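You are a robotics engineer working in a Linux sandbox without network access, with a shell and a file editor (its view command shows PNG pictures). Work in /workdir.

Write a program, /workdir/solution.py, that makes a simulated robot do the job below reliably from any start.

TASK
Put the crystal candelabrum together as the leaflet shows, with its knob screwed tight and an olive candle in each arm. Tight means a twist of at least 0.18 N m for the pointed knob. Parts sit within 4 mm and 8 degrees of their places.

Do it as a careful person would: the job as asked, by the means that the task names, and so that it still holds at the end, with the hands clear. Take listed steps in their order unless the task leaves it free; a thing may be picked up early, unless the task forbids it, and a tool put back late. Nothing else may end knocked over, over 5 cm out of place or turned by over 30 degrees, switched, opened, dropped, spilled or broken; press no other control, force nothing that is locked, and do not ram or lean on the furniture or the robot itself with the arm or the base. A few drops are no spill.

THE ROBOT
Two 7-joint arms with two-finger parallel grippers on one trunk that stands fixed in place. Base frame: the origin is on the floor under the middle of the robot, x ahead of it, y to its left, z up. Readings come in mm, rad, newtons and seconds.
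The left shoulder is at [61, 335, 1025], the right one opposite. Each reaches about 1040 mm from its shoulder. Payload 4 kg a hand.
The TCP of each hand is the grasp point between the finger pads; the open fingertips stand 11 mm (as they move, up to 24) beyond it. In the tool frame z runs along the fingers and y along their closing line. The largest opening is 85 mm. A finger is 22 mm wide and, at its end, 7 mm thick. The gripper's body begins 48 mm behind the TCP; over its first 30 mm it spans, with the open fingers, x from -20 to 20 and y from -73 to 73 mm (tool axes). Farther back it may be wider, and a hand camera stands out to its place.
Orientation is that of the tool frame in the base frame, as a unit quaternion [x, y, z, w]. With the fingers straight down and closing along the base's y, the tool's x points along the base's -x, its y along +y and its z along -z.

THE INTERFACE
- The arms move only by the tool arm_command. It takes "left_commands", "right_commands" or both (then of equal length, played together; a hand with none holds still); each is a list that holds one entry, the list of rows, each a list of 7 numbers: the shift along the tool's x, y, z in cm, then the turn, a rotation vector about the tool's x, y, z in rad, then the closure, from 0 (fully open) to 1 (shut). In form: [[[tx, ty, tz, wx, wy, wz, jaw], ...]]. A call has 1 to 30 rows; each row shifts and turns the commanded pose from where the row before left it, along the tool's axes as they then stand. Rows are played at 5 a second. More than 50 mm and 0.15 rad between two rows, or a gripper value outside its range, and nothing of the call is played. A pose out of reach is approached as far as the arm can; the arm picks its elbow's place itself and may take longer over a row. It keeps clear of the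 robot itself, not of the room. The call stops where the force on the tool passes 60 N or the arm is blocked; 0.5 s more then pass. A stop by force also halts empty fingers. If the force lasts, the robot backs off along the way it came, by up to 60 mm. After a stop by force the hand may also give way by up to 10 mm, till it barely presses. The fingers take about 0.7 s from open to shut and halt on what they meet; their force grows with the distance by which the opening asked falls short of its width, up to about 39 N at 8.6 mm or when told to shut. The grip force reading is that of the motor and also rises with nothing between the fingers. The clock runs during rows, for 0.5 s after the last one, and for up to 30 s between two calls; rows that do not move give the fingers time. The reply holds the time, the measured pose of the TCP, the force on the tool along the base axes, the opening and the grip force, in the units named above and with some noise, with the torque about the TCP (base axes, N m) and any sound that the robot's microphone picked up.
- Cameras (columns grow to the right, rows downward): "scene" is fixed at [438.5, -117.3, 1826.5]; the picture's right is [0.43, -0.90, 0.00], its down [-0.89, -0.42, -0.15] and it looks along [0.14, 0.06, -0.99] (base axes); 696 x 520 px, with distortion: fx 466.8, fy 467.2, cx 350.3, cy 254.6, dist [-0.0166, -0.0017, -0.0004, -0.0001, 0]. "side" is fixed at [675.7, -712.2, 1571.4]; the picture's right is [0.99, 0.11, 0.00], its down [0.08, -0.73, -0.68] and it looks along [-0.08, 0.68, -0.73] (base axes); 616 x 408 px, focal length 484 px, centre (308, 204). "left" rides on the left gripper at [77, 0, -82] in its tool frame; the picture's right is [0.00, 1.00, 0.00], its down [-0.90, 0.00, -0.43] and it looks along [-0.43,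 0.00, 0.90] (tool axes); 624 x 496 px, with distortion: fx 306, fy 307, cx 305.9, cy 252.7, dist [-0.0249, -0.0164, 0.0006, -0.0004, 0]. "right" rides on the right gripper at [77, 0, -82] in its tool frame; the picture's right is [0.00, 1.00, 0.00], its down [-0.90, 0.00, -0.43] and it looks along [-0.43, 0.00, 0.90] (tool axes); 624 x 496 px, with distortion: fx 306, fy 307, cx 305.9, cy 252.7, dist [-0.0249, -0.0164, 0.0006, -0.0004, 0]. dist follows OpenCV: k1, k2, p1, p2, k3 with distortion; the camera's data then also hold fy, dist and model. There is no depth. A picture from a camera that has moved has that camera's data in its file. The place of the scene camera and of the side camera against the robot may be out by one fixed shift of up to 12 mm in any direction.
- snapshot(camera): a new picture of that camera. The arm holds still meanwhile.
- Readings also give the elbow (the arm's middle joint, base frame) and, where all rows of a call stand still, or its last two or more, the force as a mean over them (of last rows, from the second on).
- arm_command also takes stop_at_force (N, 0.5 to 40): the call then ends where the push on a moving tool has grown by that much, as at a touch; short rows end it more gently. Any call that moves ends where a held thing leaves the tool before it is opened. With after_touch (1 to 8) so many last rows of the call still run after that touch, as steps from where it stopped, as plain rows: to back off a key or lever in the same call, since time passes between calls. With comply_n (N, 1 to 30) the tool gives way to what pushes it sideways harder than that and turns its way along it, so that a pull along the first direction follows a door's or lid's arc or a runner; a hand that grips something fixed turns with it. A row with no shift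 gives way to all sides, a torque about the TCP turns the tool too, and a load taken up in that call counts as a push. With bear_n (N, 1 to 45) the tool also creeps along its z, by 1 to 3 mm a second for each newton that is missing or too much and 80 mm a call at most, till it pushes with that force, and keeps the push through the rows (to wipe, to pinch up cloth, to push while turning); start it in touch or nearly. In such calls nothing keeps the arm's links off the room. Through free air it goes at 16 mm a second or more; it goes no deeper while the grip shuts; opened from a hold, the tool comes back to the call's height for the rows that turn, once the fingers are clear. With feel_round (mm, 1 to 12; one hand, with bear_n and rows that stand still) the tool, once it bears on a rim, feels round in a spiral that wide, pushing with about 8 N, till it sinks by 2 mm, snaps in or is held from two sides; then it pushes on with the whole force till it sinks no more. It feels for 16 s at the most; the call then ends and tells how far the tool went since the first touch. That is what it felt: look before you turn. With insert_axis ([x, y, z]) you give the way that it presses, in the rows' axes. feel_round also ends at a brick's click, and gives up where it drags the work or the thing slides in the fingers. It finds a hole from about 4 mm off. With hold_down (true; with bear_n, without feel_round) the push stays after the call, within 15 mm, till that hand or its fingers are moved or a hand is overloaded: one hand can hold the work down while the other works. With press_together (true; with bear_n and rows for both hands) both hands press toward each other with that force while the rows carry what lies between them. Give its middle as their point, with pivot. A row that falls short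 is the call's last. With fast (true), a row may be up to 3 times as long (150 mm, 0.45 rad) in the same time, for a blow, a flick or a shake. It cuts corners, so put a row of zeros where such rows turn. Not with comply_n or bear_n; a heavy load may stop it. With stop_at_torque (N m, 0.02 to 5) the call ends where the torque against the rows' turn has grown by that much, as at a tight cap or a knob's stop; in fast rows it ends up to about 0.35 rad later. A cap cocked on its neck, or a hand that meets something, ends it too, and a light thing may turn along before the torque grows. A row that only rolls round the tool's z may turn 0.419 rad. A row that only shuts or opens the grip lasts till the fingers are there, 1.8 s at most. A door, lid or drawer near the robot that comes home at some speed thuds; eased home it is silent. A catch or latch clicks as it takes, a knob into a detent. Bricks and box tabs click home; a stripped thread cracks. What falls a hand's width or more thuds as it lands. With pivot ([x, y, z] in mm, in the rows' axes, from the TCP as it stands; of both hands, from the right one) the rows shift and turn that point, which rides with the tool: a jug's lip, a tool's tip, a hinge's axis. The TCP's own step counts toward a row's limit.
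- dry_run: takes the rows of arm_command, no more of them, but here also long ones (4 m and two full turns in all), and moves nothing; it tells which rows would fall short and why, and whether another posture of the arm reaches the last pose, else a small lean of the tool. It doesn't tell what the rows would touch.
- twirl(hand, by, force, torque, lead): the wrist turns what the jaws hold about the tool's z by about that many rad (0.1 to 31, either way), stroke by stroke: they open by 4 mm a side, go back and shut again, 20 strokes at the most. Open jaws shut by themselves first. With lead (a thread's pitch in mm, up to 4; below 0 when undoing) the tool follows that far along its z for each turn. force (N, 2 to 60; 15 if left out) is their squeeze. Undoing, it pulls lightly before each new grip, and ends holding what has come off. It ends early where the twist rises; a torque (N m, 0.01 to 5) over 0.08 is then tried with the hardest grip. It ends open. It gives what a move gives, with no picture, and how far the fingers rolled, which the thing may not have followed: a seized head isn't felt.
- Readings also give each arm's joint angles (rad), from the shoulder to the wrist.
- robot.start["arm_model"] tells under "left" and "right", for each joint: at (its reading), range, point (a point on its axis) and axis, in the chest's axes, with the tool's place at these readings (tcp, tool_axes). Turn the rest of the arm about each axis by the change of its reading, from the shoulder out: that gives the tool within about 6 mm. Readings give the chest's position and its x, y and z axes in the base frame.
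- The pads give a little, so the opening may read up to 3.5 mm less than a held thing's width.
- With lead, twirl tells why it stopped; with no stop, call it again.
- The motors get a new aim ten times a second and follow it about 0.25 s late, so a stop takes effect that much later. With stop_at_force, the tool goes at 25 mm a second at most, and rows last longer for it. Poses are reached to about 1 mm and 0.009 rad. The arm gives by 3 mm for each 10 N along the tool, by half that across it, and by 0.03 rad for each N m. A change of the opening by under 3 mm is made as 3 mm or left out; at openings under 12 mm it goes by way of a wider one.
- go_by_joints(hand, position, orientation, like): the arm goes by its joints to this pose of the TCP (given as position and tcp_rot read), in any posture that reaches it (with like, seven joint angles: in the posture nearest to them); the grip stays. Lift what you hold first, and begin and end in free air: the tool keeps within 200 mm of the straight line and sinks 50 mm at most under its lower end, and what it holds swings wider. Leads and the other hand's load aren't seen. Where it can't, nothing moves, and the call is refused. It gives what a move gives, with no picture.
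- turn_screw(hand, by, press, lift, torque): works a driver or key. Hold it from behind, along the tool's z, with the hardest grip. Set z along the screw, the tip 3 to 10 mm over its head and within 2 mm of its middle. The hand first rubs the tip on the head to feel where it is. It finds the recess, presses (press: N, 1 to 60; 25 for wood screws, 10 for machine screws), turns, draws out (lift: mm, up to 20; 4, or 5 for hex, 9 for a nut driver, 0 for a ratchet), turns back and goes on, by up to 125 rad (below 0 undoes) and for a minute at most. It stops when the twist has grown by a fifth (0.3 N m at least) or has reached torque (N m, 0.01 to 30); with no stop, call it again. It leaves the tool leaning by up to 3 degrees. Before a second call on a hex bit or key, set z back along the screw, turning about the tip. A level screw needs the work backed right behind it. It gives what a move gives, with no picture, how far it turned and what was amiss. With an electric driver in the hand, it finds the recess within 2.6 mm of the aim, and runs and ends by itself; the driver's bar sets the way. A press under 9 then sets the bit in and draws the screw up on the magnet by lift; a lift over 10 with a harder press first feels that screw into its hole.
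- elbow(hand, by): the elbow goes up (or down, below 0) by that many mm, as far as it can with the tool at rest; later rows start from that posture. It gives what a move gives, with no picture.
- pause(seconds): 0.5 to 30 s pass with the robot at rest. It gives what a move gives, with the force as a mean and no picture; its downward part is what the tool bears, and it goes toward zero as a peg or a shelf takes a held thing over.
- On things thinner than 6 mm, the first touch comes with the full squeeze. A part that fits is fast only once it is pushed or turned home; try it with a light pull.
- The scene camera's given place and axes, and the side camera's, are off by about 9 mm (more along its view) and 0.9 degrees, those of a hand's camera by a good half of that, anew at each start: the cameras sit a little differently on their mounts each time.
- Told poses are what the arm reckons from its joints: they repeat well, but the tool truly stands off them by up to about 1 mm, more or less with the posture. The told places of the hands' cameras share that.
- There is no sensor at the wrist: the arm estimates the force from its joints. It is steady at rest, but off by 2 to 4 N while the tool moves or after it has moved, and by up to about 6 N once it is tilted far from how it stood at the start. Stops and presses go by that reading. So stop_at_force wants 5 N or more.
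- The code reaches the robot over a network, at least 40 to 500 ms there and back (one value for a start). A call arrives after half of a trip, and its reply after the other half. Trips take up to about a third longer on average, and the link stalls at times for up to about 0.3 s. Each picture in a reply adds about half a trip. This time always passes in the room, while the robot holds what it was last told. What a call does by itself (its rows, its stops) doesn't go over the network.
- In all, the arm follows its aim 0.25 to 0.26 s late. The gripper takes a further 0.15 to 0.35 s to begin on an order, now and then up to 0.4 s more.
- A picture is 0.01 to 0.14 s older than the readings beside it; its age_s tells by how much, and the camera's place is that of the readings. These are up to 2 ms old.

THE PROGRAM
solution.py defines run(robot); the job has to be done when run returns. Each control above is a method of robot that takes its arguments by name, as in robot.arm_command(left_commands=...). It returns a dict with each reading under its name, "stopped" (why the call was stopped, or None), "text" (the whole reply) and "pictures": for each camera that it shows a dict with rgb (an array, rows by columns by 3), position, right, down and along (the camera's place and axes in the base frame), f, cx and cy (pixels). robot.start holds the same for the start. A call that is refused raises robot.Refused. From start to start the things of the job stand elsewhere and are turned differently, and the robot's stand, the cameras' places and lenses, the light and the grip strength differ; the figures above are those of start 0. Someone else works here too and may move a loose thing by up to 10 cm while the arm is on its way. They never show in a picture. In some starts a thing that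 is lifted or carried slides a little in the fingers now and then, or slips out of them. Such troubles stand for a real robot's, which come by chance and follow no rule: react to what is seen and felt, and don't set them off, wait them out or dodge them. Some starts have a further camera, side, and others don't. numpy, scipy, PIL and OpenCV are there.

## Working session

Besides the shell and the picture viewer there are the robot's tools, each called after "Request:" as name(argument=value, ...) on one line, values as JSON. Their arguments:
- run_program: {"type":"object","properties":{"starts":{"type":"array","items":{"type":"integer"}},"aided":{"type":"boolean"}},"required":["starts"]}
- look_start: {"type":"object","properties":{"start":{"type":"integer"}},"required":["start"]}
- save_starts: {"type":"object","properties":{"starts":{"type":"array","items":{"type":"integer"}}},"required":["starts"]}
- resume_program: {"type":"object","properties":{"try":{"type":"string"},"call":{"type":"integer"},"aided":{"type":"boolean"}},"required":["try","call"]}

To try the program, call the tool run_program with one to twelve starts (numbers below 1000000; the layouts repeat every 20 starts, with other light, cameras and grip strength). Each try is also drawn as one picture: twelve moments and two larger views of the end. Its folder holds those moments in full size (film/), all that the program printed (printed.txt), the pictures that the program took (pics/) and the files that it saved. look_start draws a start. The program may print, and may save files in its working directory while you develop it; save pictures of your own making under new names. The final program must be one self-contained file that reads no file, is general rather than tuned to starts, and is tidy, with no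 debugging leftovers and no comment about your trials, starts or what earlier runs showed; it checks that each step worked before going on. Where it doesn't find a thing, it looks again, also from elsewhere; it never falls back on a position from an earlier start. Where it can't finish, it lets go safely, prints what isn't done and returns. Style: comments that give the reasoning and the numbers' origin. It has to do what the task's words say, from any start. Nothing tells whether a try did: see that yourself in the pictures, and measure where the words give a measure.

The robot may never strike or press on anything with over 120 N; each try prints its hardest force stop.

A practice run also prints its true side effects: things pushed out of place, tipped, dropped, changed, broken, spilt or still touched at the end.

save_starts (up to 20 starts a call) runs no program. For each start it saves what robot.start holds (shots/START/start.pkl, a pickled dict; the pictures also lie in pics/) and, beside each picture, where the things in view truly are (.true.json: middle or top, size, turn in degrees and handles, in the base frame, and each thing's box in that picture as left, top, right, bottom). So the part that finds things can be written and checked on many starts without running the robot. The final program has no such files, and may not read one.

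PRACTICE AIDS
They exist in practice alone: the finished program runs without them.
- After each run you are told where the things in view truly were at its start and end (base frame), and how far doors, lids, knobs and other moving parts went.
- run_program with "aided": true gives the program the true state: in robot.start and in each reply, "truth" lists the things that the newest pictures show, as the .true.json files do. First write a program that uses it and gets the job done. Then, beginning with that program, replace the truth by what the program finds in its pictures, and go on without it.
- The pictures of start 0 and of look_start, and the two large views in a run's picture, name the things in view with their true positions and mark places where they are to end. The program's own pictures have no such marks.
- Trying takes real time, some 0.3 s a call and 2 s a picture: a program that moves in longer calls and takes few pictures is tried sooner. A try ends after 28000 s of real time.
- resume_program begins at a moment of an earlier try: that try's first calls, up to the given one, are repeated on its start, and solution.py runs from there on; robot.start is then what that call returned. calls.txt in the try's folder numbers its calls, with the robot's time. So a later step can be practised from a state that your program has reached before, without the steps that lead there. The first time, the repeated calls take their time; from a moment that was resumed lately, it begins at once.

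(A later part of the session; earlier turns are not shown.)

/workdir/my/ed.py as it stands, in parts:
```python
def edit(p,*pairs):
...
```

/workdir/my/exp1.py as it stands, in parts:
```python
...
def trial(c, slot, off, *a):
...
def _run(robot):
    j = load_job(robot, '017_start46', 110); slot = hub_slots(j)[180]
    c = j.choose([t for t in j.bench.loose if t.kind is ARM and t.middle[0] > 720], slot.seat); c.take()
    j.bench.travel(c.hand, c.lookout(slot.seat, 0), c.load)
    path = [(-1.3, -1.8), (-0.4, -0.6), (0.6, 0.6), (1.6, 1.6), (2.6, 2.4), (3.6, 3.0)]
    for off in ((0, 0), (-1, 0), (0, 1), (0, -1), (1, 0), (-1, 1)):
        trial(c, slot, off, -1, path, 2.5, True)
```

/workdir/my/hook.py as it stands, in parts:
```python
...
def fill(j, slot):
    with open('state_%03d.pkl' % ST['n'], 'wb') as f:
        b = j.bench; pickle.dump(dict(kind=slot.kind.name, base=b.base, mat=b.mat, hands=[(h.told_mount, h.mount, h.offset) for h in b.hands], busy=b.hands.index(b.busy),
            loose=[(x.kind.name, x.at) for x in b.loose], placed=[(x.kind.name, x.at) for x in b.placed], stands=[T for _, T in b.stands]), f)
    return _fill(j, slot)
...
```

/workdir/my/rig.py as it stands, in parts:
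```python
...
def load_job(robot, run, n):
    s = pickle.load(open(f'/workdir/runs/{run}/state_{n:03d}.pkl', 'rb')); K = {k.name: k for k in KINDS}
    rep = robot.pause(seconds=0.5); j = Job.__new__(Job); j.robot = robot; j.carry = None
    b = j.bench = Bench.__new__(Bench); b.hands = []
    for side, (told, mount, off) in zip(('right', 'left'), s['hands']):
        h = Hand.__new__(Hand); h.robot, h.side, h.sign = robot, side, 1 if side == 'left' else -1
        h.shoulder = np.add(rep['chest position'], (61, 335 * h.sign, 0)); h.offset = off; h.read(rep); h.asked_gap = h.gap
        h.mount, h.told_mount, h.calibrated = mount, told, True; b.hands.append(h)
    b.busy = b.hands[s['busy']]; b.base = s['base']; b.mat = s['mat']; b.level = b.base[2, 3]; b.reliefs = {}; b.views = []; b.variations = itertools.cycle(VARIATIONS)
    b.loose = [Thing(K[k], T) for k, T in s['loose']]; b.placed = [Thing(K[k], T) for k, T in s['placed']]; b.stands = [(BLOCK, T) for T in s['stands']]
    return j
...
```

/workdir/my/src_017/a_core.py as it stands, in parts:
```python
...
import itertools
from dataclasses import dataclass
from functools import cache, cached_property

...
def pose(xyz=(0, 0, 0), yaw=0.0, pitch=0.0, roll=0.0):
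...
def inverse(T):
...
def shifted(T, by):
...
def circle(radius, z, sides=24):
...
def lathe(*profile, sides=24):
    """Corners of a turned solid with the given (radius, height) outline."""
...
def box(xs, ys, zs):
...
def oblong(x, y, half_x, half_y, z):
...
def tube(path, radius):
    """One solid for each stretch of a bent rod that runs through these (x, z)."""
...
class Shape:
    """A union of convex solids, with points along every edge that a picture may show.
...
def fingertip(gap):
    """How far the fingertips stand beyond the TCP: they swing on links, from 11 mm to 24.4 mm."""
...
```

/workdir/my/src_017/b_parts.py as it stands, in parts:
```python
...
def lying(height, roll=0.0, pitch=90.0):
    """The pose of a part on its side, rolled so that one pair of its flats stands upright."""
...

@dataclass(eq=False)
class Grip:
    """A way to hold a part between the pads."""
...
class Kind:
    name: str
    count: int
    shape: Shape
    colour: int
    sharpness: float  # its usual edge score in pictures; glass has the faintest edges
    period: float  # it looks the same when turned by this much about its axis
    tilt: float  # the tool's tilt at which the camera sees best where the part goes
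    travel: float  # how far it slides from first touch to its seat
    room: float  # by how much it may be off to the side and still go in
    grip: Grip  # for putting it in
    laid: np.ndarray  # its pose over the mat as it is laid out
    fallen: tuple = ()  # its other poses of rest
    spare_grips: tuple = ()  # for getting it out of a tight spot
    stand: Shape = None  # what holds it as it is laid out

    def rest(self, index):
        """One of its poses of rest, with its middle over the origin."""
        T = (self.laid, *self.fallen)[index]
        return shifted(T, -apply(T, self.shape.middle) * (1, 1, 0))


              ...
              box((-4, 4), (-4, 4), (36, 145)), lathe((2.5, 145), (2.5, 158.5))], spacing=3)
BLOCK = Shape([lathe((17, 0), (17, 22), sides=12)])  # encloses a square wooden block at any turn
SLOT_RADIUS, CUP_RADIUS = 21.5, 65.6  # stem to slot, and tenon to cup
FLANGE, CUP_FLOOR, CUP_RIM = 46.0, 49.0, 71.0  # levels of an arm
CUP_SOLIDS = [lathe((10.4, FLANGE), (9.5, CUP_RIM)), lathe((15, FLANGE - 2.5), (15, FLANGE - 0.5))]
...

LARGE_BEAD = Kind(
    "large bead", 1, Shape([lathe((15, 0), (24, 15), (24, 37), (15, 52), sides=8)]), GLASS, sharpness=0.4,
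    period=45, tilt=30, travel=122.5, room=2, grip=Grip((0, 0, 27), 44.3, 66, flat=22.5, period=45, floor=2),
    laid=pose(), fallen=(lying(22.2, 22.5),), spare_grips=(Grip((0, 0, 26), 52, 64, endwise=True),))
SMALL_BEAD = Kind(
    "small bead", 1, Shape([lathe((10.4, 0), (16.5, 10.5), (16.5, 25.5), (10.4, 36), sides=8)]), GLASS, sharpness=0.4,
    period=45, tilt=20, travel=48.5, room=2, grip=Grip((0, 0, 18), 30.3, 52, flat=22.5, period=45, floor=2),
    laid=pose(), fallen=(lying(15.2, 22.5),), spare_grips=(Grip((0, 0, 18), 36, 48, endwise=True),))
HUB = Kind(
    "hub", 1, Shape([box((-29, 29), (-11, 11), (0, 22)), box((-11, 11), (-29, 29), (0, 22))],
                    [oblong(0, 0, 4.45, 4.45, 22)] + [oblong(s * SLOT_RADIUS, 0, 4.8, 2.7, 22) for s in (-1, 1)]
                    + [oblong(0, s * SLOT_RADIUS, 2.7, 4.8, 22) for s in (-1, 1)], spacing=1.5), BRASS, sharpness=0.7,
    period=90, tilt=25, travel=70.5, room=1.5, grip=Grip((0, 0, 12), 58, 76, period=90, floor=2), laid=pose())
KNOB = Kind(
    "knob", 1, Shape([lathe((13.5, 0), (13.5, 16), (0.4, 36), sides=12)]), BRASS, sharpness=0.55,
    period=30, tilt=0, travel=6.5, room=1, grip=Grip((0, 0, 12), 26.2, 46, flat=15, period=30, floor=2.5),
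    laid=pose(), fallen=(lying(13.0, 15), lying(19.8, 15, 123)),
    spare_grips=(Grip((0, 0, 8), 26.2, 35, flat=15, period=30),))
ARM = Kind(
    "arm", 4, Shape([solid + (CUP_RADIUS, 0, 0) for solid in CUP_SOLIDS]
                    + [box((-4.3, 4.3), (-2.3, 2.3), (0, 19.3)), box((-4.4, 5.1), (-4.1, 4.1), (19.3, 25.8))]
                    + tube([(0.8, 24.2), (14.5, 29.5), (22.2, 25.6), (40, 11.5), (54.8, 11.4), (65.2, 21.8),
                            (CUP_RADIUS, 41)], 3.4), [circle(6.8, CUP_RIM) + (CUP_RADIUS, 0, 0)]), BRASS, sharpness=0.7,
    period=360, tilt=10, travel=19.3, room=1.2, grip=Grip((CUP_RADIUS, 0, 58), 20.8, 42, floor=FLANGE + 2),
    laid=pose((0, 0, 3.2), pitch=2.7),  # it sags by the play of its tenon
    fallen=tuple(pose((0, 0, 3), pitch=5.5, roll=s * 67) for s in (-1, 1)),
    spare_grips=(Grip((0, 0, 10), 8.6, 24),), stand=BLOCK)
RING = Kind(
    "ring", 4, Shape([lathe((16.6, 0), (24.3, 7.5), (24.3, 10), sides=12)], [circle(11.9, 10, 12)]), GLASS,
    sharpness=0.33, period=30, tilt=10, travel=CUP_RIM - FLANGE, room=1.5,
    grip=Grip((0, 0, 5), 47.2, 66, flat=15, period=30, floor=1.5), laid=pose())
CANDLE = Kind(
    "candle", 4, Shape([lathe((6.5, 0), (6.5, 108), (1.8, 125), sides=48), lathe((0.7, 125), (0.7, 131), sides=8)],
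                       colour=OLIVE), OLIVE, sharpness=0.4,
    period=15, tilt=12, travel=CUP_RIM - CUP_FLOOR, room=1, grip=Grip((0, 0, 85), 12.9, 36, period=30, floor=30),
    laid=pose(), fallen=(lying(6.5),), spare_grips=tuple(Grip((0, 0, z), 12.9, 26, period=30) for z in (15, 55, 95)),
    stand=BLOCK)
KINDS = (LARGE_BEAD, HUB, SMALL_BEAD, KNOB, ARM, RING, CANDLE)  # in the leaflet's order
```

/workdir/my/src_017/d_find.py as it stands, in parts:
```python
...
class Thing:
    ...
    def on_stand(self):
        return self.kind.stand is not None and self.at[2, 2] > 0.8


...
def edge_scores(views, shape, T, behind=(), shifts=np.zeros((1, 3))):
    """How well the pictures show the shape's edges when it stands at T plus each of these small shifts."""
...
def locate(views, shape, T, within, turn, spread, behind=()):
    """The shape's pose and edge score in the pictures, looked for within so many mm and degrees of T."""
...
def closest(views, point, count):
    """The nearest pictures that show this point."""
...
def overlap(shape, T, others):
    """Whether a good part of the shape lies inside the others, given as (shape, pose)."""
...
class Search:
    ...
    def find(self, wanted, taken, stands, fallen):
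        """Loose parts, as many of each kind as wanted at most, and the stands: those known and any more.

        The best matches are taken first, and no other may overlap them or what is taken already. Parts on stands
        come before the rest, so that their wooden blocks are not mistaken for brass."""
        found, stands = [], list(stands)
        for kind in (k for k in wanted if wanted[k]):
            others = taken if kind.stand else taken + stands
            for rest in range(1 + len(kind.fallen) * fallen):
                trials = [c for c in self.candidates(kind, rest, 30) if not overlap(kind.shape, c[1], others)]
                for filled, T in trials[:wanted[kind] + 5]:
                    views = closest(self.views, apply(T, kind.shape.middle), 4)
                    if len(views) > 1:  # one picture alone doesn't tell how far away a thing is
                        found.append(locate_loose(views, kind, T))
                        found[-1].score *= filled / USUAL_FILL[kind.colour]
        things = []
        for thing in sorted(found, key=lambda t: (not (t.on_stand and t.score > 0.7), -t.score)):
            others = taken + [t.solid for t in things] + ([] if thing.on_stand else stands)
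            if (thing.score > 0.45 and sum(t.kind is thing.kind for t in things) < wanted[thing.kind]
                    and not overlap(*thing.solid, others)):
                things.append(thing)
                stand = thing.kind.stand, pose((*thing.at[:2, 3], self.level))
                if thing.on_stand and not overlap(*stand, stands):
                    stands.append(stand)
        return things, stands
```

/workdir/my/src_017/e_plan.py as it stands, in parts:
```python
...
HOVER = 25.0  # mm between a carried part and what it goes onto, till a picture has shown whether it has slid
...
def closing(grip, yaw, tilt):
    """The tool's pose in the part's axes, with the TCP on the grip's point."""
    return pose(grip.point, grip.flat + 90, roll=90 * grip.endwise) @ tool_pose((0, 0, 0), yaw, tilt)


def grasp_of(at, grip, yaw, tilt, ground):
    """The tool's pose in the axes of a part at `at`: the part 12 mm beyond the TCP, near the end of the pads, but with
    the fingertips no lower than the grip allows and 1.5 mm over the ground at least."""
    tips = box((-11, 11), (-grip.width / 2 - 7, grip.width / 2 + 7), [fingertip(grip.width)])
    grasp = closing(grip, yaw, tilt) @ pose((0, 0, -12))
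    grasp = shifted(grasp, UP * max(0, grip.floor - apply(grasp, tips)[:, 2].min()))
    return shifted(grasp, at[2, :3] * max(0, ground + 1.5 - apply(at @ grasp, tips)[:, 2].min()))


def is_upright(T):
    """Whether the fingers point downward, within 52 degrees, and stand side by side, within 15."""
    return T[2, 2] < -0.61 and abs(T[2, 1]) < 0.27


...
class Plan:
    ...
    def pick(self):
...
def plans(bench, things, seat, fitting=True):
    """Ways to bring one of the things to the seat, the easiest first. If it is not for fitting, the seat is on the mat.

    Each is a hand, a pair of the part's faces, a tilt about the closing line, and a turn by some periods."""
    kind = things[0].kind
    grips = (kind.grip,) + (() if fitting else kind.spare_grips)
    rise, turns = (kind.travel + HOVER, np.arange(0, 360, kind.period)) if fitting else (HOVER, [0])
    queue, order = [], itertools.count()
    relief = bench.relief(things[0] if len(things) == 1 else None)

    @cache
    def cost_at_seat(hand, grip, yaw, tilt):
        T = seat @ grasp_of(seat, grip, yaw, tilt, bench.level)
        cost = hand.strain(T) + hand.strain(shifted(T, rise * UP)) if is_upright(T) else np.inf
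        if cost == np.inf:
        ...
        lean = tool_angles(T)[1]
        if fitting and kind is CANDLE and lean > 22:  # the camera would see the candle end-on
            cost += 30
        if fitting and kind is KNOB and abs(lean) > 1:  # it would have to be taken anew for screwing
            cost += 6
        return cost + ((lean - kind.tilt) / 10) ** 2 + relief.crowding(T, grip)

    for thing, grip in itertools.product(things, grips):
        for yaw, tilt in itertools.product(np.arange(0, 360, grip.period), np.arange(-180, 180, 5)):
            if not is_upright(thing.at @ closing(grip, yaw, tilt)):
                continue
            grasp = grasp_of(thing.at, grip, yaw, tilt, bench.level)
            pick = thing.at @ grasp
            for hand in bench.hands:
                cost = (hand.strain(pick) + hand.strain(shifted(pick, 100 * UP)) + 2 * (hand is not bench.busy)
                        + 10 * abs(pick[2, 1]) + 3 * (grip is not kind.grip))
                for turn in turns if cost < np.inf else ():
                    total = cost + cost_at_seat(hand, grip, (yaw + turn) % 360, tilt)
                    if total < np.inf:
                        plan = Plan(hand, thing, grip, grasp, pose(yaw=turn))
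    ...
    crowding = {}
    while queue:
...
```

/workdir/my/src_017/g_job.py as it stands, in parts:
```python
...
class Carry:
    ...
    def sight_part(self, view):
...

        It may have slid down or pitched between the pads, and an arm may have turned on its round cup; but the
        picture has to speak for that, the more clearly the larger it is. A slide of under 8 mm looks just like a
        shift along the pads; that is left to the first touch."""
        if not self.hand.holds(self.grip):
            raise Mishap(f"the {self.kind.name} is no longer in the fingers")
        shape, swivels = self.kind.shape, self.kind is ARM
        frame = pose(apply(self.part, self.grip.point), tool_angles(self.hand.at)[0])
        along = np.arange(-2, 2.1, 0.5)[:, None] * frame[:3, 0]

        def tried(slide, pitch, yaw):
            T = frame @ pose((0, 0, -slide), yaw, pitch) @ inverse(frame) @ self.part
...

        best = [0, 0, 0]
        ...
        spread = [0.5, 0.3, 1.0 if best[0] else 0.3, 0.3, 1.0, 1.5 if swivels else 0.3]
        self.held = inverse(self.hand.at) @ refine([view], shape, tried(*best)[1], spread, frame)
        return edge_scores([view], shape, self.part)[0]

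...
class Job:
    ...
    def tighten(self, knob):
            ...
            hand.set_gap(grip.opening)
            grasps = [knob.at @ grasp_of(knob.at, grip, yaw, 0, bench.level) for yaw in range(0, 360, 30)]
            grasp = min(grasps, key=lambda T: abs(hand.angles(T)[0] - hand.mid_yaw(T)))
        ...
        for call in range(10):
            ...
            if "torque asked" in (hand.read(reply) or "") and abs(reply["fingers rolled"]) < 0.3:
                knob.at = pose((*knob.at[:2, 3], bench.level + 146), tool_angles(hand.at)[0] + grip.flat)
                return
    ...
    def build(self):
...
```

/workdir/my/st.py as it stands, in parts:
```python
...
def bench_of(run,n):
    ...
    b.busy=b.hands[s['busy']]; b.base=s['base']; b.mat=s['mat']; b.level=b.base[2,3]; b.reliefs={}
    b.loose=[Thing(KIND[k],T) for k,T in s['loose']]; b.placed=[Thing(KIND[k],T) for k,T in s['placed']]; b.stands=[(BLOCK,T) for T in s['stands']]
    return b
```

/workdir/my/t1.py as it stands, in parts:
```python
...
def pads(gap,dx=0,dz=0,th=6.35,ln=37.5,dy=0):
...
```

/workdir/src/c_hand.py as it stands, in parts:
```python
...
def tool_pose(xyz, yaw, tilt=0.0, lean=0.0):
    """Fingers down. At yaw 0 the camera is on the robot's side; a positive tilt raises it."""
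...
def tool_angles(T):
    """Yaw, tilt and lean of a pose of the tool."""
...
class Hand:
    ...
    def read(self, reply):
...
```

Request:
resume_program(try="017_start46", call=109)

```text
start 46: the program ran to its end; ended at 599 s after 113 calls; force stops 0; side effects: cb arm0 is still touched; picture: runs/018_start46/film.png
truly, at the start (base frame, mm): large crystal bead middle [670.0, 125.0, 771.0], turned -90.0 degrees; small crystal bead middle [660.0, -135.0, 763.0], turned -90.0 degrees; slotted hub middle [575.0, 125.0, 756.0], turned -90.0 degrees; candle arm middle [751.0, 266.0, 781.0], turned -90.0 degrees; candle arm middle [689.0, 266.0, 781.0], turned -90.0 degrees; candle arm middle [627.0, 266.0, 781.0], turned -90.0 degrees; candle arm middle [565.0, 266.0, 781.0], turned -90.0 degrees; crystal drip ring middle [710.0, -220.0, 750.0], turned -90.0 degrees; crystal drip ring middle [710.0, -315.0, 750.0], turned -90.0 degrees; crystal drip ring middle [792.0, -220.0, 750.0], turned -90.0 degrees; crystal drip ring middle [792.0, -315.0, 750.0], turned -90.0 degrees; olive candle middle [560.0, -230.0, 807.0], turned -90.0 degrees; olive candle middle [560.0, -310.0, 807.0], turned -90.0 degrees; olive candle middle [625.0, -230.0, 807.0], turned -90.0 degrees; olive candle middle [625.0, -310.0, 807.0], turned -90.0 degrees; pointed knob middle [575.0, -135.0, 763.0], turned -90.0 degrees
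truly, at the end (base frame, mm): large crystal bead middle [606.0, -11.0, 807.0], turned -90.0 degrees; small crystal bead middle [606.0, -10.0, 873.0], turned -91.0 degrees; slotted hub middle [606.0, -9.0, 844.0], turned -91.0 degrees; candle arm middle [548.0, -8.0, 977.0], turned -180.0 degrees; candle arm middle [689.0, 266.0, 781.0], turned -90.0 degrees; candle arm middle [627.0, 266.0, 781.0], turned -90.0 degrees; candle arm middle [565.0, 266.0, 781.0], turned -90.0 degrees; crystal drip ring middle [710.0, -220.0, 750.0], turned -90.0 degrees; crystal drip ring middle [710.0, -315.0, 750.0], turned -90.0 degrees; crystal drip ring middle [792.0, -220.0, 750.0], turned -90.0 degrees; crystal drip ring middle [792.0, -315.0, 750.0], turned -90.0 degrees; olive candle middle [560.0, -230.0, 807.0], turned -90.0 degrees; olive candle middle [560.0, -310.0, 807.0], turned -90.0 degrees; olive candle middle [625.0, -230.0, 807.0], turned -90.0 degrees; olive candle middle [625.0, -310.0, 807.0], turned -90.0 degrees; pointed knob middle [606.0, -10.0, 909.0], turned -140.0 degrees
```

```bash
cd /workdir; cut -c11-220 runs/018_start46/log.txt
```

```text
 PLAN 0.3s arm  (65.6, 0, 58) left from [752. 252. 785.] [179.3  10.   -2.7] to [583.  -9. 835.] [89.9 10.   0. ]
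   pre d [-1.3 -0.3  0. ] [-89.5   2.7   0. ] s1.07 j7 -7
   took gap 20.8 grip 27.8 held [-0.1  0.   0.1]
   part d [ 0.7 -0.8  0.9] [-0.4 -0.5 -0.3] s0.65 j7 53
   guide d [1.7 0.3 0. ] [606.1  -9.1 832.2] yaw -0.9 s0.64
 TRIAL (0, 0) (-1, [(-1.3, -1.8), (-0.4, -0.6), (0.6, 0.6), (1.6, 1.6), (2.6, 2.4), (3.6, 3.0)], 2.5, True) twist [-0.4  0.5  0.3]
   aim True [-0.4 -0.2 -0. ] [-0.2  0.2  0.2]
      above [-0.9  2.  22.3] F [ 3.9  0.5 -0.2] T [ 10. -14.   4.] gap 20.8 seen foot [-0.1  0.2  0.3] ypr [-0.3  0.2 -0.2]
   lower True [-0.8  1.8 21.3] F [-2.9  0.2  0.4]
      touch [-0.8  1.8 21.3] F [ 2.9 -0.2  0.4] T [19. -5.  6.] gap 20.8 seen foot [-0.3 -0.1  0.5] ypr [-0.1  0.3 -0.2]
      sweep -0.4 -0.6 [-1.   1.7 21.6] F [3.4 1.3 2.7] T [ 5. -3.  8.] gap 20.8 seen foot [-0.3  0.   0.5] ypr [-0.1  0.3 -0.1]
      sweep 0.6 0.6 [-1.  -0.1 20.9] F [4.1 2.3 3.4] T [-9. 14. 10.] gap 20.8 seen foot [-0.4  1.6  1. ] ypr [-0.8  0.6  0.8]
      sweep 1.6 1.6 [-1.1 -0.6 20.8] F [2.8 2.6 2.5] T [-9. 20.  9.] gap 20.8 seen foot [-0.7  1.6  1.4] ypr [-0.6  0.8  1.1]
      sweep 2.6 2.4 [ 0.6 -2.7 18.7] F [ 0.4  1.  -1.3] T [ 5. 14. 10.] gap 20.8 seen foot [-0.2  2.7  0.9] ypr [-0.8  0.4  1.8]
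      straight [ 0.3 -3.2 16. ] F [ 3.6 -1.6  0.4] T [20. -4. 21.] gap 20.8 seen foot [ 0.3  2.9 -0.1] ypr [-0.8 -0.1  2. ]
   lower True [ 0.2 -2.2  0.8] F [-3.2 -1.   1. ]
      end [ 0.2 -2.2  0.8] F [3.2 1.  1. ] T [7. 0. 1.] gap 20.8 seen foot [0.  1.9 0.3] ypr [-0.8  0.2  1. ]
 RESULT True
   part d [ 0.2 -2.5  0.4] [-1.3 -0.2 -1. ] s0.63 j7 53
   guide d [ 0.4 -0.3  0. ] [606.5  -9.3 832.2] yaw -0.9 s0.60
 TRIAL (-1, 0) (-1, [(-1.3, -1.8), (-0.4, -0.6), (0.6, 0.6), (1.6, 1.6), (2.6, 2.4), (3.6, 3.0)], 2.5, True) twist [-1.8  0.8  1.3]
   aim True [-0.2  0.2 -0.2] [ 0.2 -0.1 -0.1]
      above [-1.1  1.6 22.1] F [ 0.4  1.  -0.8] T [-0. 13. 29.] gap 20.8 seen foot [ 0.9 -0.2 -0.9] ypr [ 3.1 -0.9  3.1]
   lower True [-0.8  1.8 18.5] F [ 0.5 -0.2 -0.1]
      touch [-0.8  1.8 18.5] F [-0.5  0.2 -0.1] T [15.  4.  3.] gap 20.8 seen foot [-0.2  0.6  0.6] ypr [0.1 0.4 1. ]
      sweep -0.4 -0.6 [-0.   0.3 15.3] F [-0.4  2.2 -1.2] T [-5. 11.  9.] gap 20.8 seen foot [ 0.2  0.2 -0.1] ypr [ 1.6 -0.2  2.3]
      straight [ 0.2  0.6 13. ] F [ 1.3 -0.1 -1.4] T [15. 11.  7.] gap 20.8 seen foot [ 1.   1.8 -0.7] ypr [ 0.  -0.8  1.9]
   lower True [-1.   0.4 -1.6] F [ 0.6 -0.2  0.8]
      end [-1.   0.4 -1.6] F [-0.6  0.2  0.8] T [ 7.  6. 12.] gap 20.8 seen foot [ 0.9  1.3 -0.4] ypr [ 1.3 -0.5  3.1]
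 RESULT True
   part d [-0.2 -5.2  0.3] [-2.4 -0.1 -1.3] s0.33 j7 51
   guide d [-0.1  0.3  0. ] [606.4  -9.1 832.2] yaw -1.0 s0.44
 TRIAL (0, 1) (-1, [(-1.3, -1.8), (-0.4, -0.6), (0.6, 0.6), (1.6, 1.6), (2.6, 2.4), (3.6, 3.0)], 2.5, True) twist [-4.2  1.   2.5]
   aim True [-0.   0.  -0.9] [-0.1 -0.3 -0.2]
      above [-1.3  1.8 21.4] F [-0.6  0.6 -1. ] T [ -3. -21.   4.] gap 19.2 seen foot [-0.  -0.5  0.1] ypr [1.6 0.1 1.1]
   lower False [-1.1  1.7  5.3] F [ 0.  -0.8 -0.9]
      touch [-1.1  1.7  5.3] F [-0.   0.8 -0.9] T [ 1. -1. 18.] gap 19.2 seen foot [-0.3  0.3  0.5] ypr [0.7 0.3 0.9]
      straight [-1.5  1.4  1.4] F [ 0.5  0.8 -0.4] T [-15.  -4.  12.] gap 19.2 seen foot [-0.4 -0.7  0.6] ypr [1.2 0.4 0.6]
   lower False [ -1.4   0.9 -15.1] F [ 0.1 -0.7 -1.6]
      end [ -1.4   0.9 -15.1] F [-0.1  0.7 -1.6] T [ 3. -2.  9.] gap 19.2 seen foot [-0.4  1.   0.5] ypr [0.1 0.3 1. ]
 RESULT True
   part d [-0.6 -8.3  0.2] [-6.2 -0.1 -1. ] s0.36 j7 48
   guide d [0.  0.1 0. ] [606.4  -9.  832.2] yaw -0.6 s0.49
 TRIAL (0, -1) (-1, [(-1.3, -1.8), (-0.4, -0.6), (0.6, 0.6), (1.6, 1.6), (2.6, 2.4), (3.6, 3.0)], 2.5, True) twist [-10.4   1.3   3.4]
   aim True [ 0.1 -0.2  0.1] [ 0.1 -0.2 -0. ]
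      above [-1.4  2.  22.4] F [ 0.9  1.4 -0.5] T [ 1.  8. 20.] gap 19.2 seen foot [-0.1 -0.5  0.1] ypr [0.9 0.1 0.4]
   lower False [-0.7  3.   5.6] F [ 0.1 -2.  -1.6]
      touch [-0.7  3.   5.6] F [-0.1  2.  -1.6] T [ 7. -3. 14.] gap 19.2 seen foot [-0.9 -1.   1. ] ypr [1.1 0.8 0.3]
      straight [-0.8  4.6  0.5] F [ 0.1  1.1 -1.6] T [ 1.  0. 11.] gap 19.2 seen foot [0.  0.5 0.1] ypr [-0.5 -0.  -0.1]
   lower False [ -1.1   4.6 -15.3] F [-0.3 -0.2 -1. ]
      end [ -1.1   4.6 -15.3] F [ 0.3  0.2 -1. ] T [12. 10. 20.] gap 19.2 seen foot [-0.  -0.9  0.1] ypr [0.9 0.  0.1]
 RESULT True
   part d [-0.  -4.   0.2] [-3.6 -0.1  0.2] s0.41 j7 41
   guide d [ 0.2 -0.   0. ] [606.7  -9.  832.2] yaw -0.6 s0.53
 TRIAL (1, 0) (-1, [(-1.3, -1.8), (-0.4, -0.6), (0.6, 0.6), (1.6, 1.6), (2.6, 2.4), (3.6, 3.0)], 2.5, True) twist [-14.    1.6   3.2]
   aim True [ 0.3 -0.5 -0.2] [-0.1  0.1 -0. ]
      above [-1.6  2.3 22.1] F [ 0.3  0.7 -0.8] T [-7. 11. 12.] gap 19.2 seen foot [-0.1  0.6  0.3] ypr [-0.4  0.1  0.1]
   lower True [-2.   2.5 19.8] F [-0.8 -1.4 -0.4]
      touch [-2.   2.5 19.8] F [ 0.8  1.4 -0.4] T [-22.  21.  13.] gap 19.2 seen foot [-0.2  0.9  0.4] ypr [-0.4  0.2  0.4]
      sweep -0.4 -0.6 [-2.2  2.4 19.4] F [-0.3  1.3  3.2] T [ 3. 25.  8.] gap 19.2 seen foot [-0.3  0.9  0.6] ypr [-0.2  0.3  0.7]
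      sweep 0.6 0.6 [-1.1  1.2 19.2] F [-0.6  0.9  3.1] T [ 6. 32.  4.] gap 19.2 seen foot [-0.3  0.8  0.7] ypr [-0.3  0.4  0.5]
      sweep 1.6 1.6 [ 0.  -0.2 18.8] F [-0.3  0.7  3.2] T [ 5. 35.  6.] gap 19.6 seen foot [-0.5  0.9  1. ] ypr [-0.2  0.6  0.9]
      sweep 2.6 2.4 [ 1.5 -1.3 18.9] F [-0.   1.7  2.6] T [-8. 33. 13.] gap 19.6 seen foot [ 0.7  0.4 -0.5] ypr [ 0.5 -0.5  0.9]
      sweep 3.6 3.0 [ 2.5 -1.9 18.8] F [-0.6  0.9  2.6] T [-0. 29. 12.] gap 19.6 seen foot [ 0.6  0.6 -0.3] ypr [ 0.2 -0.4  0.9]
 RESULT False
   part d [ -0.2 -10.9   1. ] [-8.1 -0.7 -1.4] s0.63 j7 39
   guide d [-0.4 -0.1  0. ] [606.3  -9.1 832.2] yaw -0.7 s0.52
 TRIAL (-1, 1) (-1, [(-1.3, -1.8), (-0.4, -0.6), (0.6, 0.6), (1.6, 1.6), (2.6, 2.4), (3.6, 3.0)], 2.5, True) twist [-22.1   2.7   4.3]
   aim True [-0.3 -0.3  1.1] [-0.1  0.1 -0.3]
      above [-1.   2.1 23.4] F [4.5 1.  1.8] T [ -5. -51.   8.] gap 19.2 seen foot [ 1.2  0.2 -1.7] ypr [-0.4 -1.4 -0.6]
   lower True [-0.7  1.8 22.6] F [-0.3  0.   0.5]
      touch [-0.7  1.8 22.6] F [0.3 0.  0.5] T [  2. -28.  10.] gap 19.2 seen foot [ 0.8 -0.3 -1.2] ypr [-0.2 -1.  -0.8]
      sweep -0.4 -0.6 [-0.7  1.9 22.6] F [ 0.5 -0.1  2.4] T [ 27. -12.   2.] gap 19.2 seen foot [ 0.5 -0.2 -0.9] ypr [-0.3 -0.7 -0.7]
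      sweep 0.6 0.6 [-0.2 -0.3 21.5] F [-0.5  0.8  1.9] T [18. -2.  5.] gap 19.2 seen foot [ 0.2  0.4 -0.3] ypr [-0.4 -0.2 -0.1]
      sweep 1.6 1.6 [ 1.3 -1.3 20.3] F [-0.8  0.2 -0.8] T [15. -8. 10.] gap 19.2 seen foot [ 0.1  0.5 -0.1] ypr [-0.4 -0.1  0. ]
      straight [ 0.7 -1.3 17.7] F [ 0.5 -1.9 -1.6] T [ 1.  2. 19.] gap 19.2 seen foot [ 0.   0.4 -0. ] ypr [-0.5 -0.1 -0.2]
   lower True [1.2 0.2 0.9] F [-1.1 -0.7 -0.7]
      end [1.2 0.2 0.9] F [ 1.1  0.7 -0.7] T [ 8.  3. 20.] gap 19.6 seen foot [-0.2 -1.1  0.4] ypr [ 0.5  0.3 -0.5]
 RESULT True
 end
```

```bash
cd /workdir
cd my; python3 - <<'EOF'
from ed import edit
edit('src/a_core.py',('from dataclasses import dataclass\n','from dataclasses import dataclass, replace\n'))
edit('src/b_parts.py',
(('@dataclass(eq=False)\nclass Grip:','@dataclass(eq=False)\nclass Kind:'),'''def every(period, first=0.0):
    return tuple(np.arange(first, 360, period))


@dataclass(eq=False)
class Grip:
    """A way to hold a part between the pads. They go on flats: squeezed across its corners, a part turns by itself."""
    point: tuple  # what goes between the pads
    width: float  # finger gap with the part held
    opening: float  # finger gap for getting round it
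    flats: tuple = (0, 180)  # directions of the closing line about the part's axis
    floor: float = -np.inf  # the fingertips stay above this level of the part
    endwise: bool = False  # the closing line runs along the axis instead
    aside: float = 0.0  # how far the point lies off the middle of the pads


'''),
('''    spare_grips: tuple = ()  # for getting it out of a tight spot
    stand: Shape = None  # what holds it as it is laid out
''','''    other_grips: tuple = ()
    stand: Shape = None  # what holds it as it is laid out

    @cached_property
    def spare_grips(self):
        """For getting it out of a tight spot: with the fingers barely open, and also near the edge of the pads."""
        return [replace(grip, opening=grip.width + 9, aside=aside)
                for grip in (self.grip, *self.other_grips) for aside in (0, -7, 7)]
'''),
('''BLOCK = Shape([lathe((17, 0), (17, 22), sides=12)])  # encloses a square wooden block at any turn
''','''BLOCK = Shape([box((-13, 13), (-13, 13), (0, 22))])  # the wooden stands on the mat
PIN, PEG = Shape([lathe((5, 0), (5, 12))]), Shape([lathe((9, 0), (9, 4))])
'''),
(('LARGE_BEAD = Kind(','KINDS = '),'''LARGE_BEAD = Kind(
    "large bead", 1, Shape([lathe((15, 0), (24, 15), (24, 37), (15, 52), sides=8)]), GLASS, sharpness=0.4,
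    period=45, tilt=30, travel=122.5, room=2, grip=Grip((0, 0, 27), 44.3, 66, every(45, 22.5), floor=2), laid=pose(),
    fallen=(lying(22.2, 22.5),), other_grips=(Grip((0, 0, 26), 52, 64, endwise=True),), stand=PIN)
SMALL_BEAD = Kind(
    "small bead", 1, Shape([lathe((10.4, 0), (16.5, 10.5), (16.5, 25.5), (10.4, 36), sides=8)]), GLASS, sharpness=0.4,
    period=45, tilt=20, travel=48.5, room=2, grip=Grip((0, 0, 18), 30.3, 52, every(45, 22.5), floor=2), laid=pose(),
    fallen=(lying(15.2, 22.5),), other_grips=(Grip((0, 0, 18), 36, 48, endwise=True),), stand=PIN)
HUB = Kind(
    "hub", 1, Shape([box((-29, 29), (-11, 11), (0, 22)), box((-11, 11), (-29, 29), (0, 22))],
                    [oblong(0, 0, 4.45, 4.45, 22)] + [oblong(s * SLOT_RADIUS, 0, 4.8, 2.7, 22) for s in (-1, 1)]
                    + [oblong(0, s * SLOT_RADIUS, 2.7, 4.8, 22) for s in (-1, 1)], spacing=1.5), BRASS, sharpness=0.7,
    period=90, tilt=25, travel=70.5, room=1.5, grip=Grip((0, 0, 12), 58, 76, every(90), floor=2), laid=pose(),
    fallen=(lying(29),))
KNOB = Kind(
    "knob", 1, Shape([lathe((13.5, 0), (13.5, 16), (0.4, 36), sides=12)]), BRASS, sharpness=0.55,
    period=30, tilt=0, travel=6.5, room=1, grip=Grip((0, 0, 12), 26.2, 46, every(30, 15), floor=2.5), laid=pose(),
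    fallen=(lying(13.0, 15), lying(19.8, 15, 123)), other_grips=(Grip((0, 0, 8), 26.2, 35, every(30, 15)),))
# The cup looks round, but between the pads it has eight flats. Those nearest to the arm's plane bear a push best.
ARM = Kind(
    "arm", 4, Shape([solid + (CUP_RADIUS, 0, 0) for solid in CUP_SOLIDS]
                    + [box((-4.3, 4.3), (-2.3, 2.3), (0, 19.3)), box((-4.4, 5.1), (-4.1, 4.1), (19.3, 25.8))]
                    + tube([(0.8, 24.2), (14.5, 29.5), (22.2, 25.6), (40, 11.5), (54.8, 11.4), (65.2, 21.8),
                            (CUP_RADIUS, 41)], 3.4), [circle(6.8, CUP_RIM) + (CUP_RADIUS, 0, 0)]), BRASS, sharpness=0.7,
    period=360, tilt=10, travel=19.3, room=1.2,
    grip=Grip((CUP_RADIUS, 0, 58), 19.2, 42, every(180, 22.5) + every(180, 157.5), floor=FLANGE + 2),
    laid=pose((0, 0, 3.2), pitch=2.7),  # it sags by the play of its tenon
    fallen=tuple(pose((0, 0, 3), pitch=5.5, roll=s * 67) for s in (-1, 1)),
    other_grips=(Grip((0, 0, 10), 8.6, 24),), stand=BLOCK)
RING = Kind(
    "ring", 4, Shape([lathe((16.6, 0), (24.3, 7.5), (24.3, 10), sides=12)], [circle(11.9, 10, 12)]), GLASS,
    sharpness=0.33, period=30, tilt=10, travel=CUP_RIM - FLANGE, room=1.5,
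    grip=Grip((0, 0, 5), 47.2, 66, every(30, 15), floor=1.5), laid=pose(), stand=PEG)
CANDLE = Kind(
    "candle", 4, Shape([lathe((6.5, 0), (6.5, 108), (1.8, 125), sides=48), lathe((0.7, 125), (0.7, 131), sides=8)],
                       colour=OLIVE), OLIVE, sharpness=0.4,
    period=15, tilt=12, travel=CUP_RIM - CUP_FLOOR, room=1, grip=Grip((0, 0, 85), 12.9, 36, every(30), floor=30),
    laid=pose(), fallen=(lying(6.5),), other_grips=tuple(Grip((0, 0, z), 12.9, 26, every(30)) for z in (20, 55)),
    stand=BLOCK)
'''))
edit('src/e_plan.py',
('''    return pose(grip.point, grip.flat + 90, roll=90 * grip.endwise) @ tool_pose((0, 0, 0), yaw, tilt)''','''    return pose(grip.point, 90, roll=90 * grip.endwise) @ tool_pose((0, 0, 0), yaw, tilt)'''),
('''    tips = box((-11, 11), (-grip.width / 2 - 7, grip.width / 2 + 7), [fingertip(grip.width)])
    grasp = closing(grip, yaw, tilt) @ pose((0, 0, -12))
''','''    tips = np.vstack([box((-11, 11), (-g / 2 - 7.5, g / 2 + 7.5), [fingertip(g)]) for g in (grip.width, grip.opening)])
    grasp = closing(grip, yaw, tilt) @ pose((grip.aside, 0, -12))
'''),
('''and stand side by side, within 15."""
    return T[2, 2] < -0.61 and abs(T[2, 1]) < 0.27''','''and stand side by side, within 25."""
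    return T[2, 2] < -0.61 and abs(T[2, 1]) < 0.42'''),
('''    grips = (kind.grip,) + (() if fitting else kind.spare_grips)
    rise, turns = (kind.travel + HOVER, np.arange(0, 360, kind.period)) if fitting else (HOVER, [0])''','''    grips = [kind.grip] + ([] if fitting else kind.spare_grips)
    rise, turns = (kind.travel + HOVER, every(kind.period)) if fitting else (HOVER, [0])'''),
('''itertools.product(np.arange(0, 360, grip.period), np.arange(-180, 180, 5)):''','''itertools.product(grip.flats, np.arange(-180, 180, 5)):'''),
('''+ 10 * abs(pick[2, 1]) + 3 * (grip is not kind.grip))''','''+ 10 * abs(pick[2, 1]) + 3 * (grip is not kind.grip) + abs(grip.aside) / 2)'''))
edit('src/d_find.py',
('''        return self.kind.stand is not None and self.at[2, 2] > 0.8''','''        return self.kind.stand is BLOCK and self.at[2, 2] > 0.8'''),
('''            others = taken if kind.stand else taken + stands''','''            others = taken if kind.stand is BLOCK else taken + stands'''),
('''                stand = thing.kind.stand, pose((*thing.at[:2, 3], self.level))
                if thing.on_stand and not overlap(*stand, stands):
                    stands.append(stand)
''','''                stand, T = thing.kind.stand, pose((*thing.at[:2, 3], self.level))
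                if stand and thing.at[2, 2] > 0.8 and not overlap(stand, T, stands):
                    if stand is BLOCK:
                        T = locate(closest(self.views, T[:3, 3], 4), BLOCK, T, 0, 45, [0.5, 0.5, 0, 0, 0, 3],
                                   [thing.solid])[0]
                    stands.append((stand, T))
'''))
edit('src/g_job.py',
('''        It may have slid down or pitched between the pads, and an arm may have turned on its round cup; but the
        picture has to speak for that, the more clearly the larger it is. A slide of under 8 mm looks just like a
        shift along the pads; that is left to the first touch."""''','''        It may have slid down or pitched between the pads; but the picture has to speak for that, the more clearly
        the larger it is. A slide of under 8 mm looks just like a shift along the pads, and is left to the touch."""'''),
('''        shape, swivels = self.kind.shape, self.kind is ARM
''','''        shape = self.kind.shape
'''),
(('        def tried(slide, pitch, yaw):','        self.held = inverse(self.hand.at) @ refine'),'''        def tried(slide, pitch):
            T = frame @ pose((0, 0, -slide), pitch=pitch) @ inverse(frame) @ self.part
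            merit = edge_scores([view], shape, T, shifts=along) - 0.03 * np.linalg.norm(along, axis=1)
            return merit.max() - 0.15 * bool(slide) - 0.03 * abs(pitch), shifted(T, along[merit.argmax()])

        slide = pitch = 0
        for _ in range(2):
            slide = max({0, *np.arange(8, HOVER, 2), -self.slid * (self.slid > 3)}, key=lambda s: tried(s, pitch)[0])
            pitch = max(range(-4, 5), key=lambda p: tried(slide, p)[0])
        spread = [0.5, 0.3, 1.0 if slide else 0.3, 0.3, 1.0, 0.6]
'''),
('tried(*best)[1]','tried(slide, pitch)[1]'),
('''for yaw in range(0, 360, 30)]''','''for yaw in grip.flats]'''),
('''tool_angles(hand.at)[0] + grip.flat)''','''tool_angles(hand.at)[0] + grip.flats[0])'''))
EOF
cd /workdir; cat my/ed.py; sed -i "s/b.stands = \[(BLOCK, T) for T in s\['stands'\]\]/b.stands = [(BLOCK, T) if not isinstance(T, tuple) else (globals()[T[0]], T[1]) for T in s['stands']]/" my/rig.py
sed -i "s/stands=\[T for _, T in b.stands\]/stands=[('BLOCK' if S is BLOCK else 'PIN' if S is PIN else 'PEG', T) for S, T in b.stands]/" my/hook.py
sed -i "s/b.stands=\[(BLOCK,T) for T in s\['stands'\]\]/b.stands=[(BLOCK,T) if not isinstance(T,tuple) else (globals()[T[0]],T[1]) for T in s['stands']]/" my/st.py
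python3 - <<'EOF'
import re
s=open('/workdir/my/exp1.py').read()
s=s[:s.index("    for off in ((0, 0)")]+'''    for off in ((0, 0), (-1, 0), (0, 1), (0, -1), (1, 0), (-1, 1), (-1, -1), (1, 1)):
        trial(c, slot, off, -1, path, 2.5, True)
'''
open('/workdir/my/exp1.py','w').write(s)
EOF
my/build.sh dev my/rig.py my/exp1.py
```

```text
def edit(p,*pairs):
    p='/workdir/'+p; s=open(p).read()
    for a,b in pairs:
        if isinstance(a,tuple):
            i=s.index(a[0]); j=s.index(a[1],i) if a[1] else len(s); s=s[:i]+b+s[j:]
        else:
            assert s.count(a)==1,(p,a,s.count(a)); s=s.replace(a,b)
    open(p,'w').write(s)
1717 solution.py
```

Request:
resume_program(try="017_start46", call=109)

```text
start 46: the program ran to its end; ended at 659 s after 168 calls; force stops 0; side effects: cb arm0 is still touched; picture: runs/019_start46/film.png
truly, at the start (base frame, mm): large crystal bead middle [670.0, 125.0, 771.0], turned -90.0 degrees; small crystal bead middle [660.0, -135.0, 763.0], turned -90.0 degrees; slotted hub middle [575.0, 125.0, 756.0], turned -90.0 degrees; candle arm middle [751.0, 266.0, 781.0], turned -90.0 degrees; candle arm middle [689.0, 266.0, 781.0], turned -90.0 degrees; candle arm middle [627.0, 266.0, 781.0], turned -90.0 degrees; candle arm middle [565.0, 266.0, 781.0], turned -90.0 degrees; crystal drip ring middle [710.0, -220.0, 750.0], turned -90.0 degrees; crystal drip ring middle [710.0, -315.0, 750.0], turned -90.0 degrees; crystal drip ring middle [792.0, -220.0, 750.0], turned -90.0 degrees; crystal drip ring middle [792.0, -315.0, 750.0], turned -90.0 degrees; olive candle middle [560.0, -230.0, 807.0], turned -90.0 degrees; olive candle middle [560.0, -310.0, 807.0], turned -90.0 degrees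; olive candle middle [625.0, -230.0, 807.0], turned -90.0 degrees; olive candle middle [625.0, -310.0, 807.0], turned -90.0 degrees; pointed knob middle [575.0, -135.0, 763.0], turned -90.0 degrees
truly, at the end (base frame, mm): large crystal bead middle [607.0, -10.0, 807.0], turned -92.0 degrees; small crystal bead middle [607.0, -9.0, 873.0], turned -92.0 degrees; slotted hub middle [607.0, -8.0, 844.0], turned -92.0 degrees; candle arm middle [546.0, -8.0, 974.0], turned 179.0 degrees; candle arm middle [689.0, 266.0, 781.0], turned -90.0 degrees; candle arm middle [627.0, 266.0, 781.0], turned -90.0 degrees; candle arm middle [565.0, 266.0, 781.0], turned -90.0 degrees; crystal drip ring middle [710.0, -220.0, 750.0], turned -90.0 degrees; crystal drip ring middle [710.0, -315.0, 750.0], turned -90.0 degrees; crystal drip ring middle [792.0, -220.0, 750.0], turned -90.0 degrees; crystal drip ring middle [792.0, -315.0, 750.0], turned -90.0 degrees; olive candle middle [560.0, -230.0, 807.0], turned -90.0 degrees; olive candle middle [560.0, -310.0, 807.0], turned -90.0 degrees; olive candle middle [625.0, -230.0, 807.0], turned -90.0 degrees; olive candle middle [625.0, -310.0, 807.0], turned -90.0 degrees; pointed knob middle [606.0, -9.0, 909.0], turned -141.0 degrees
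```

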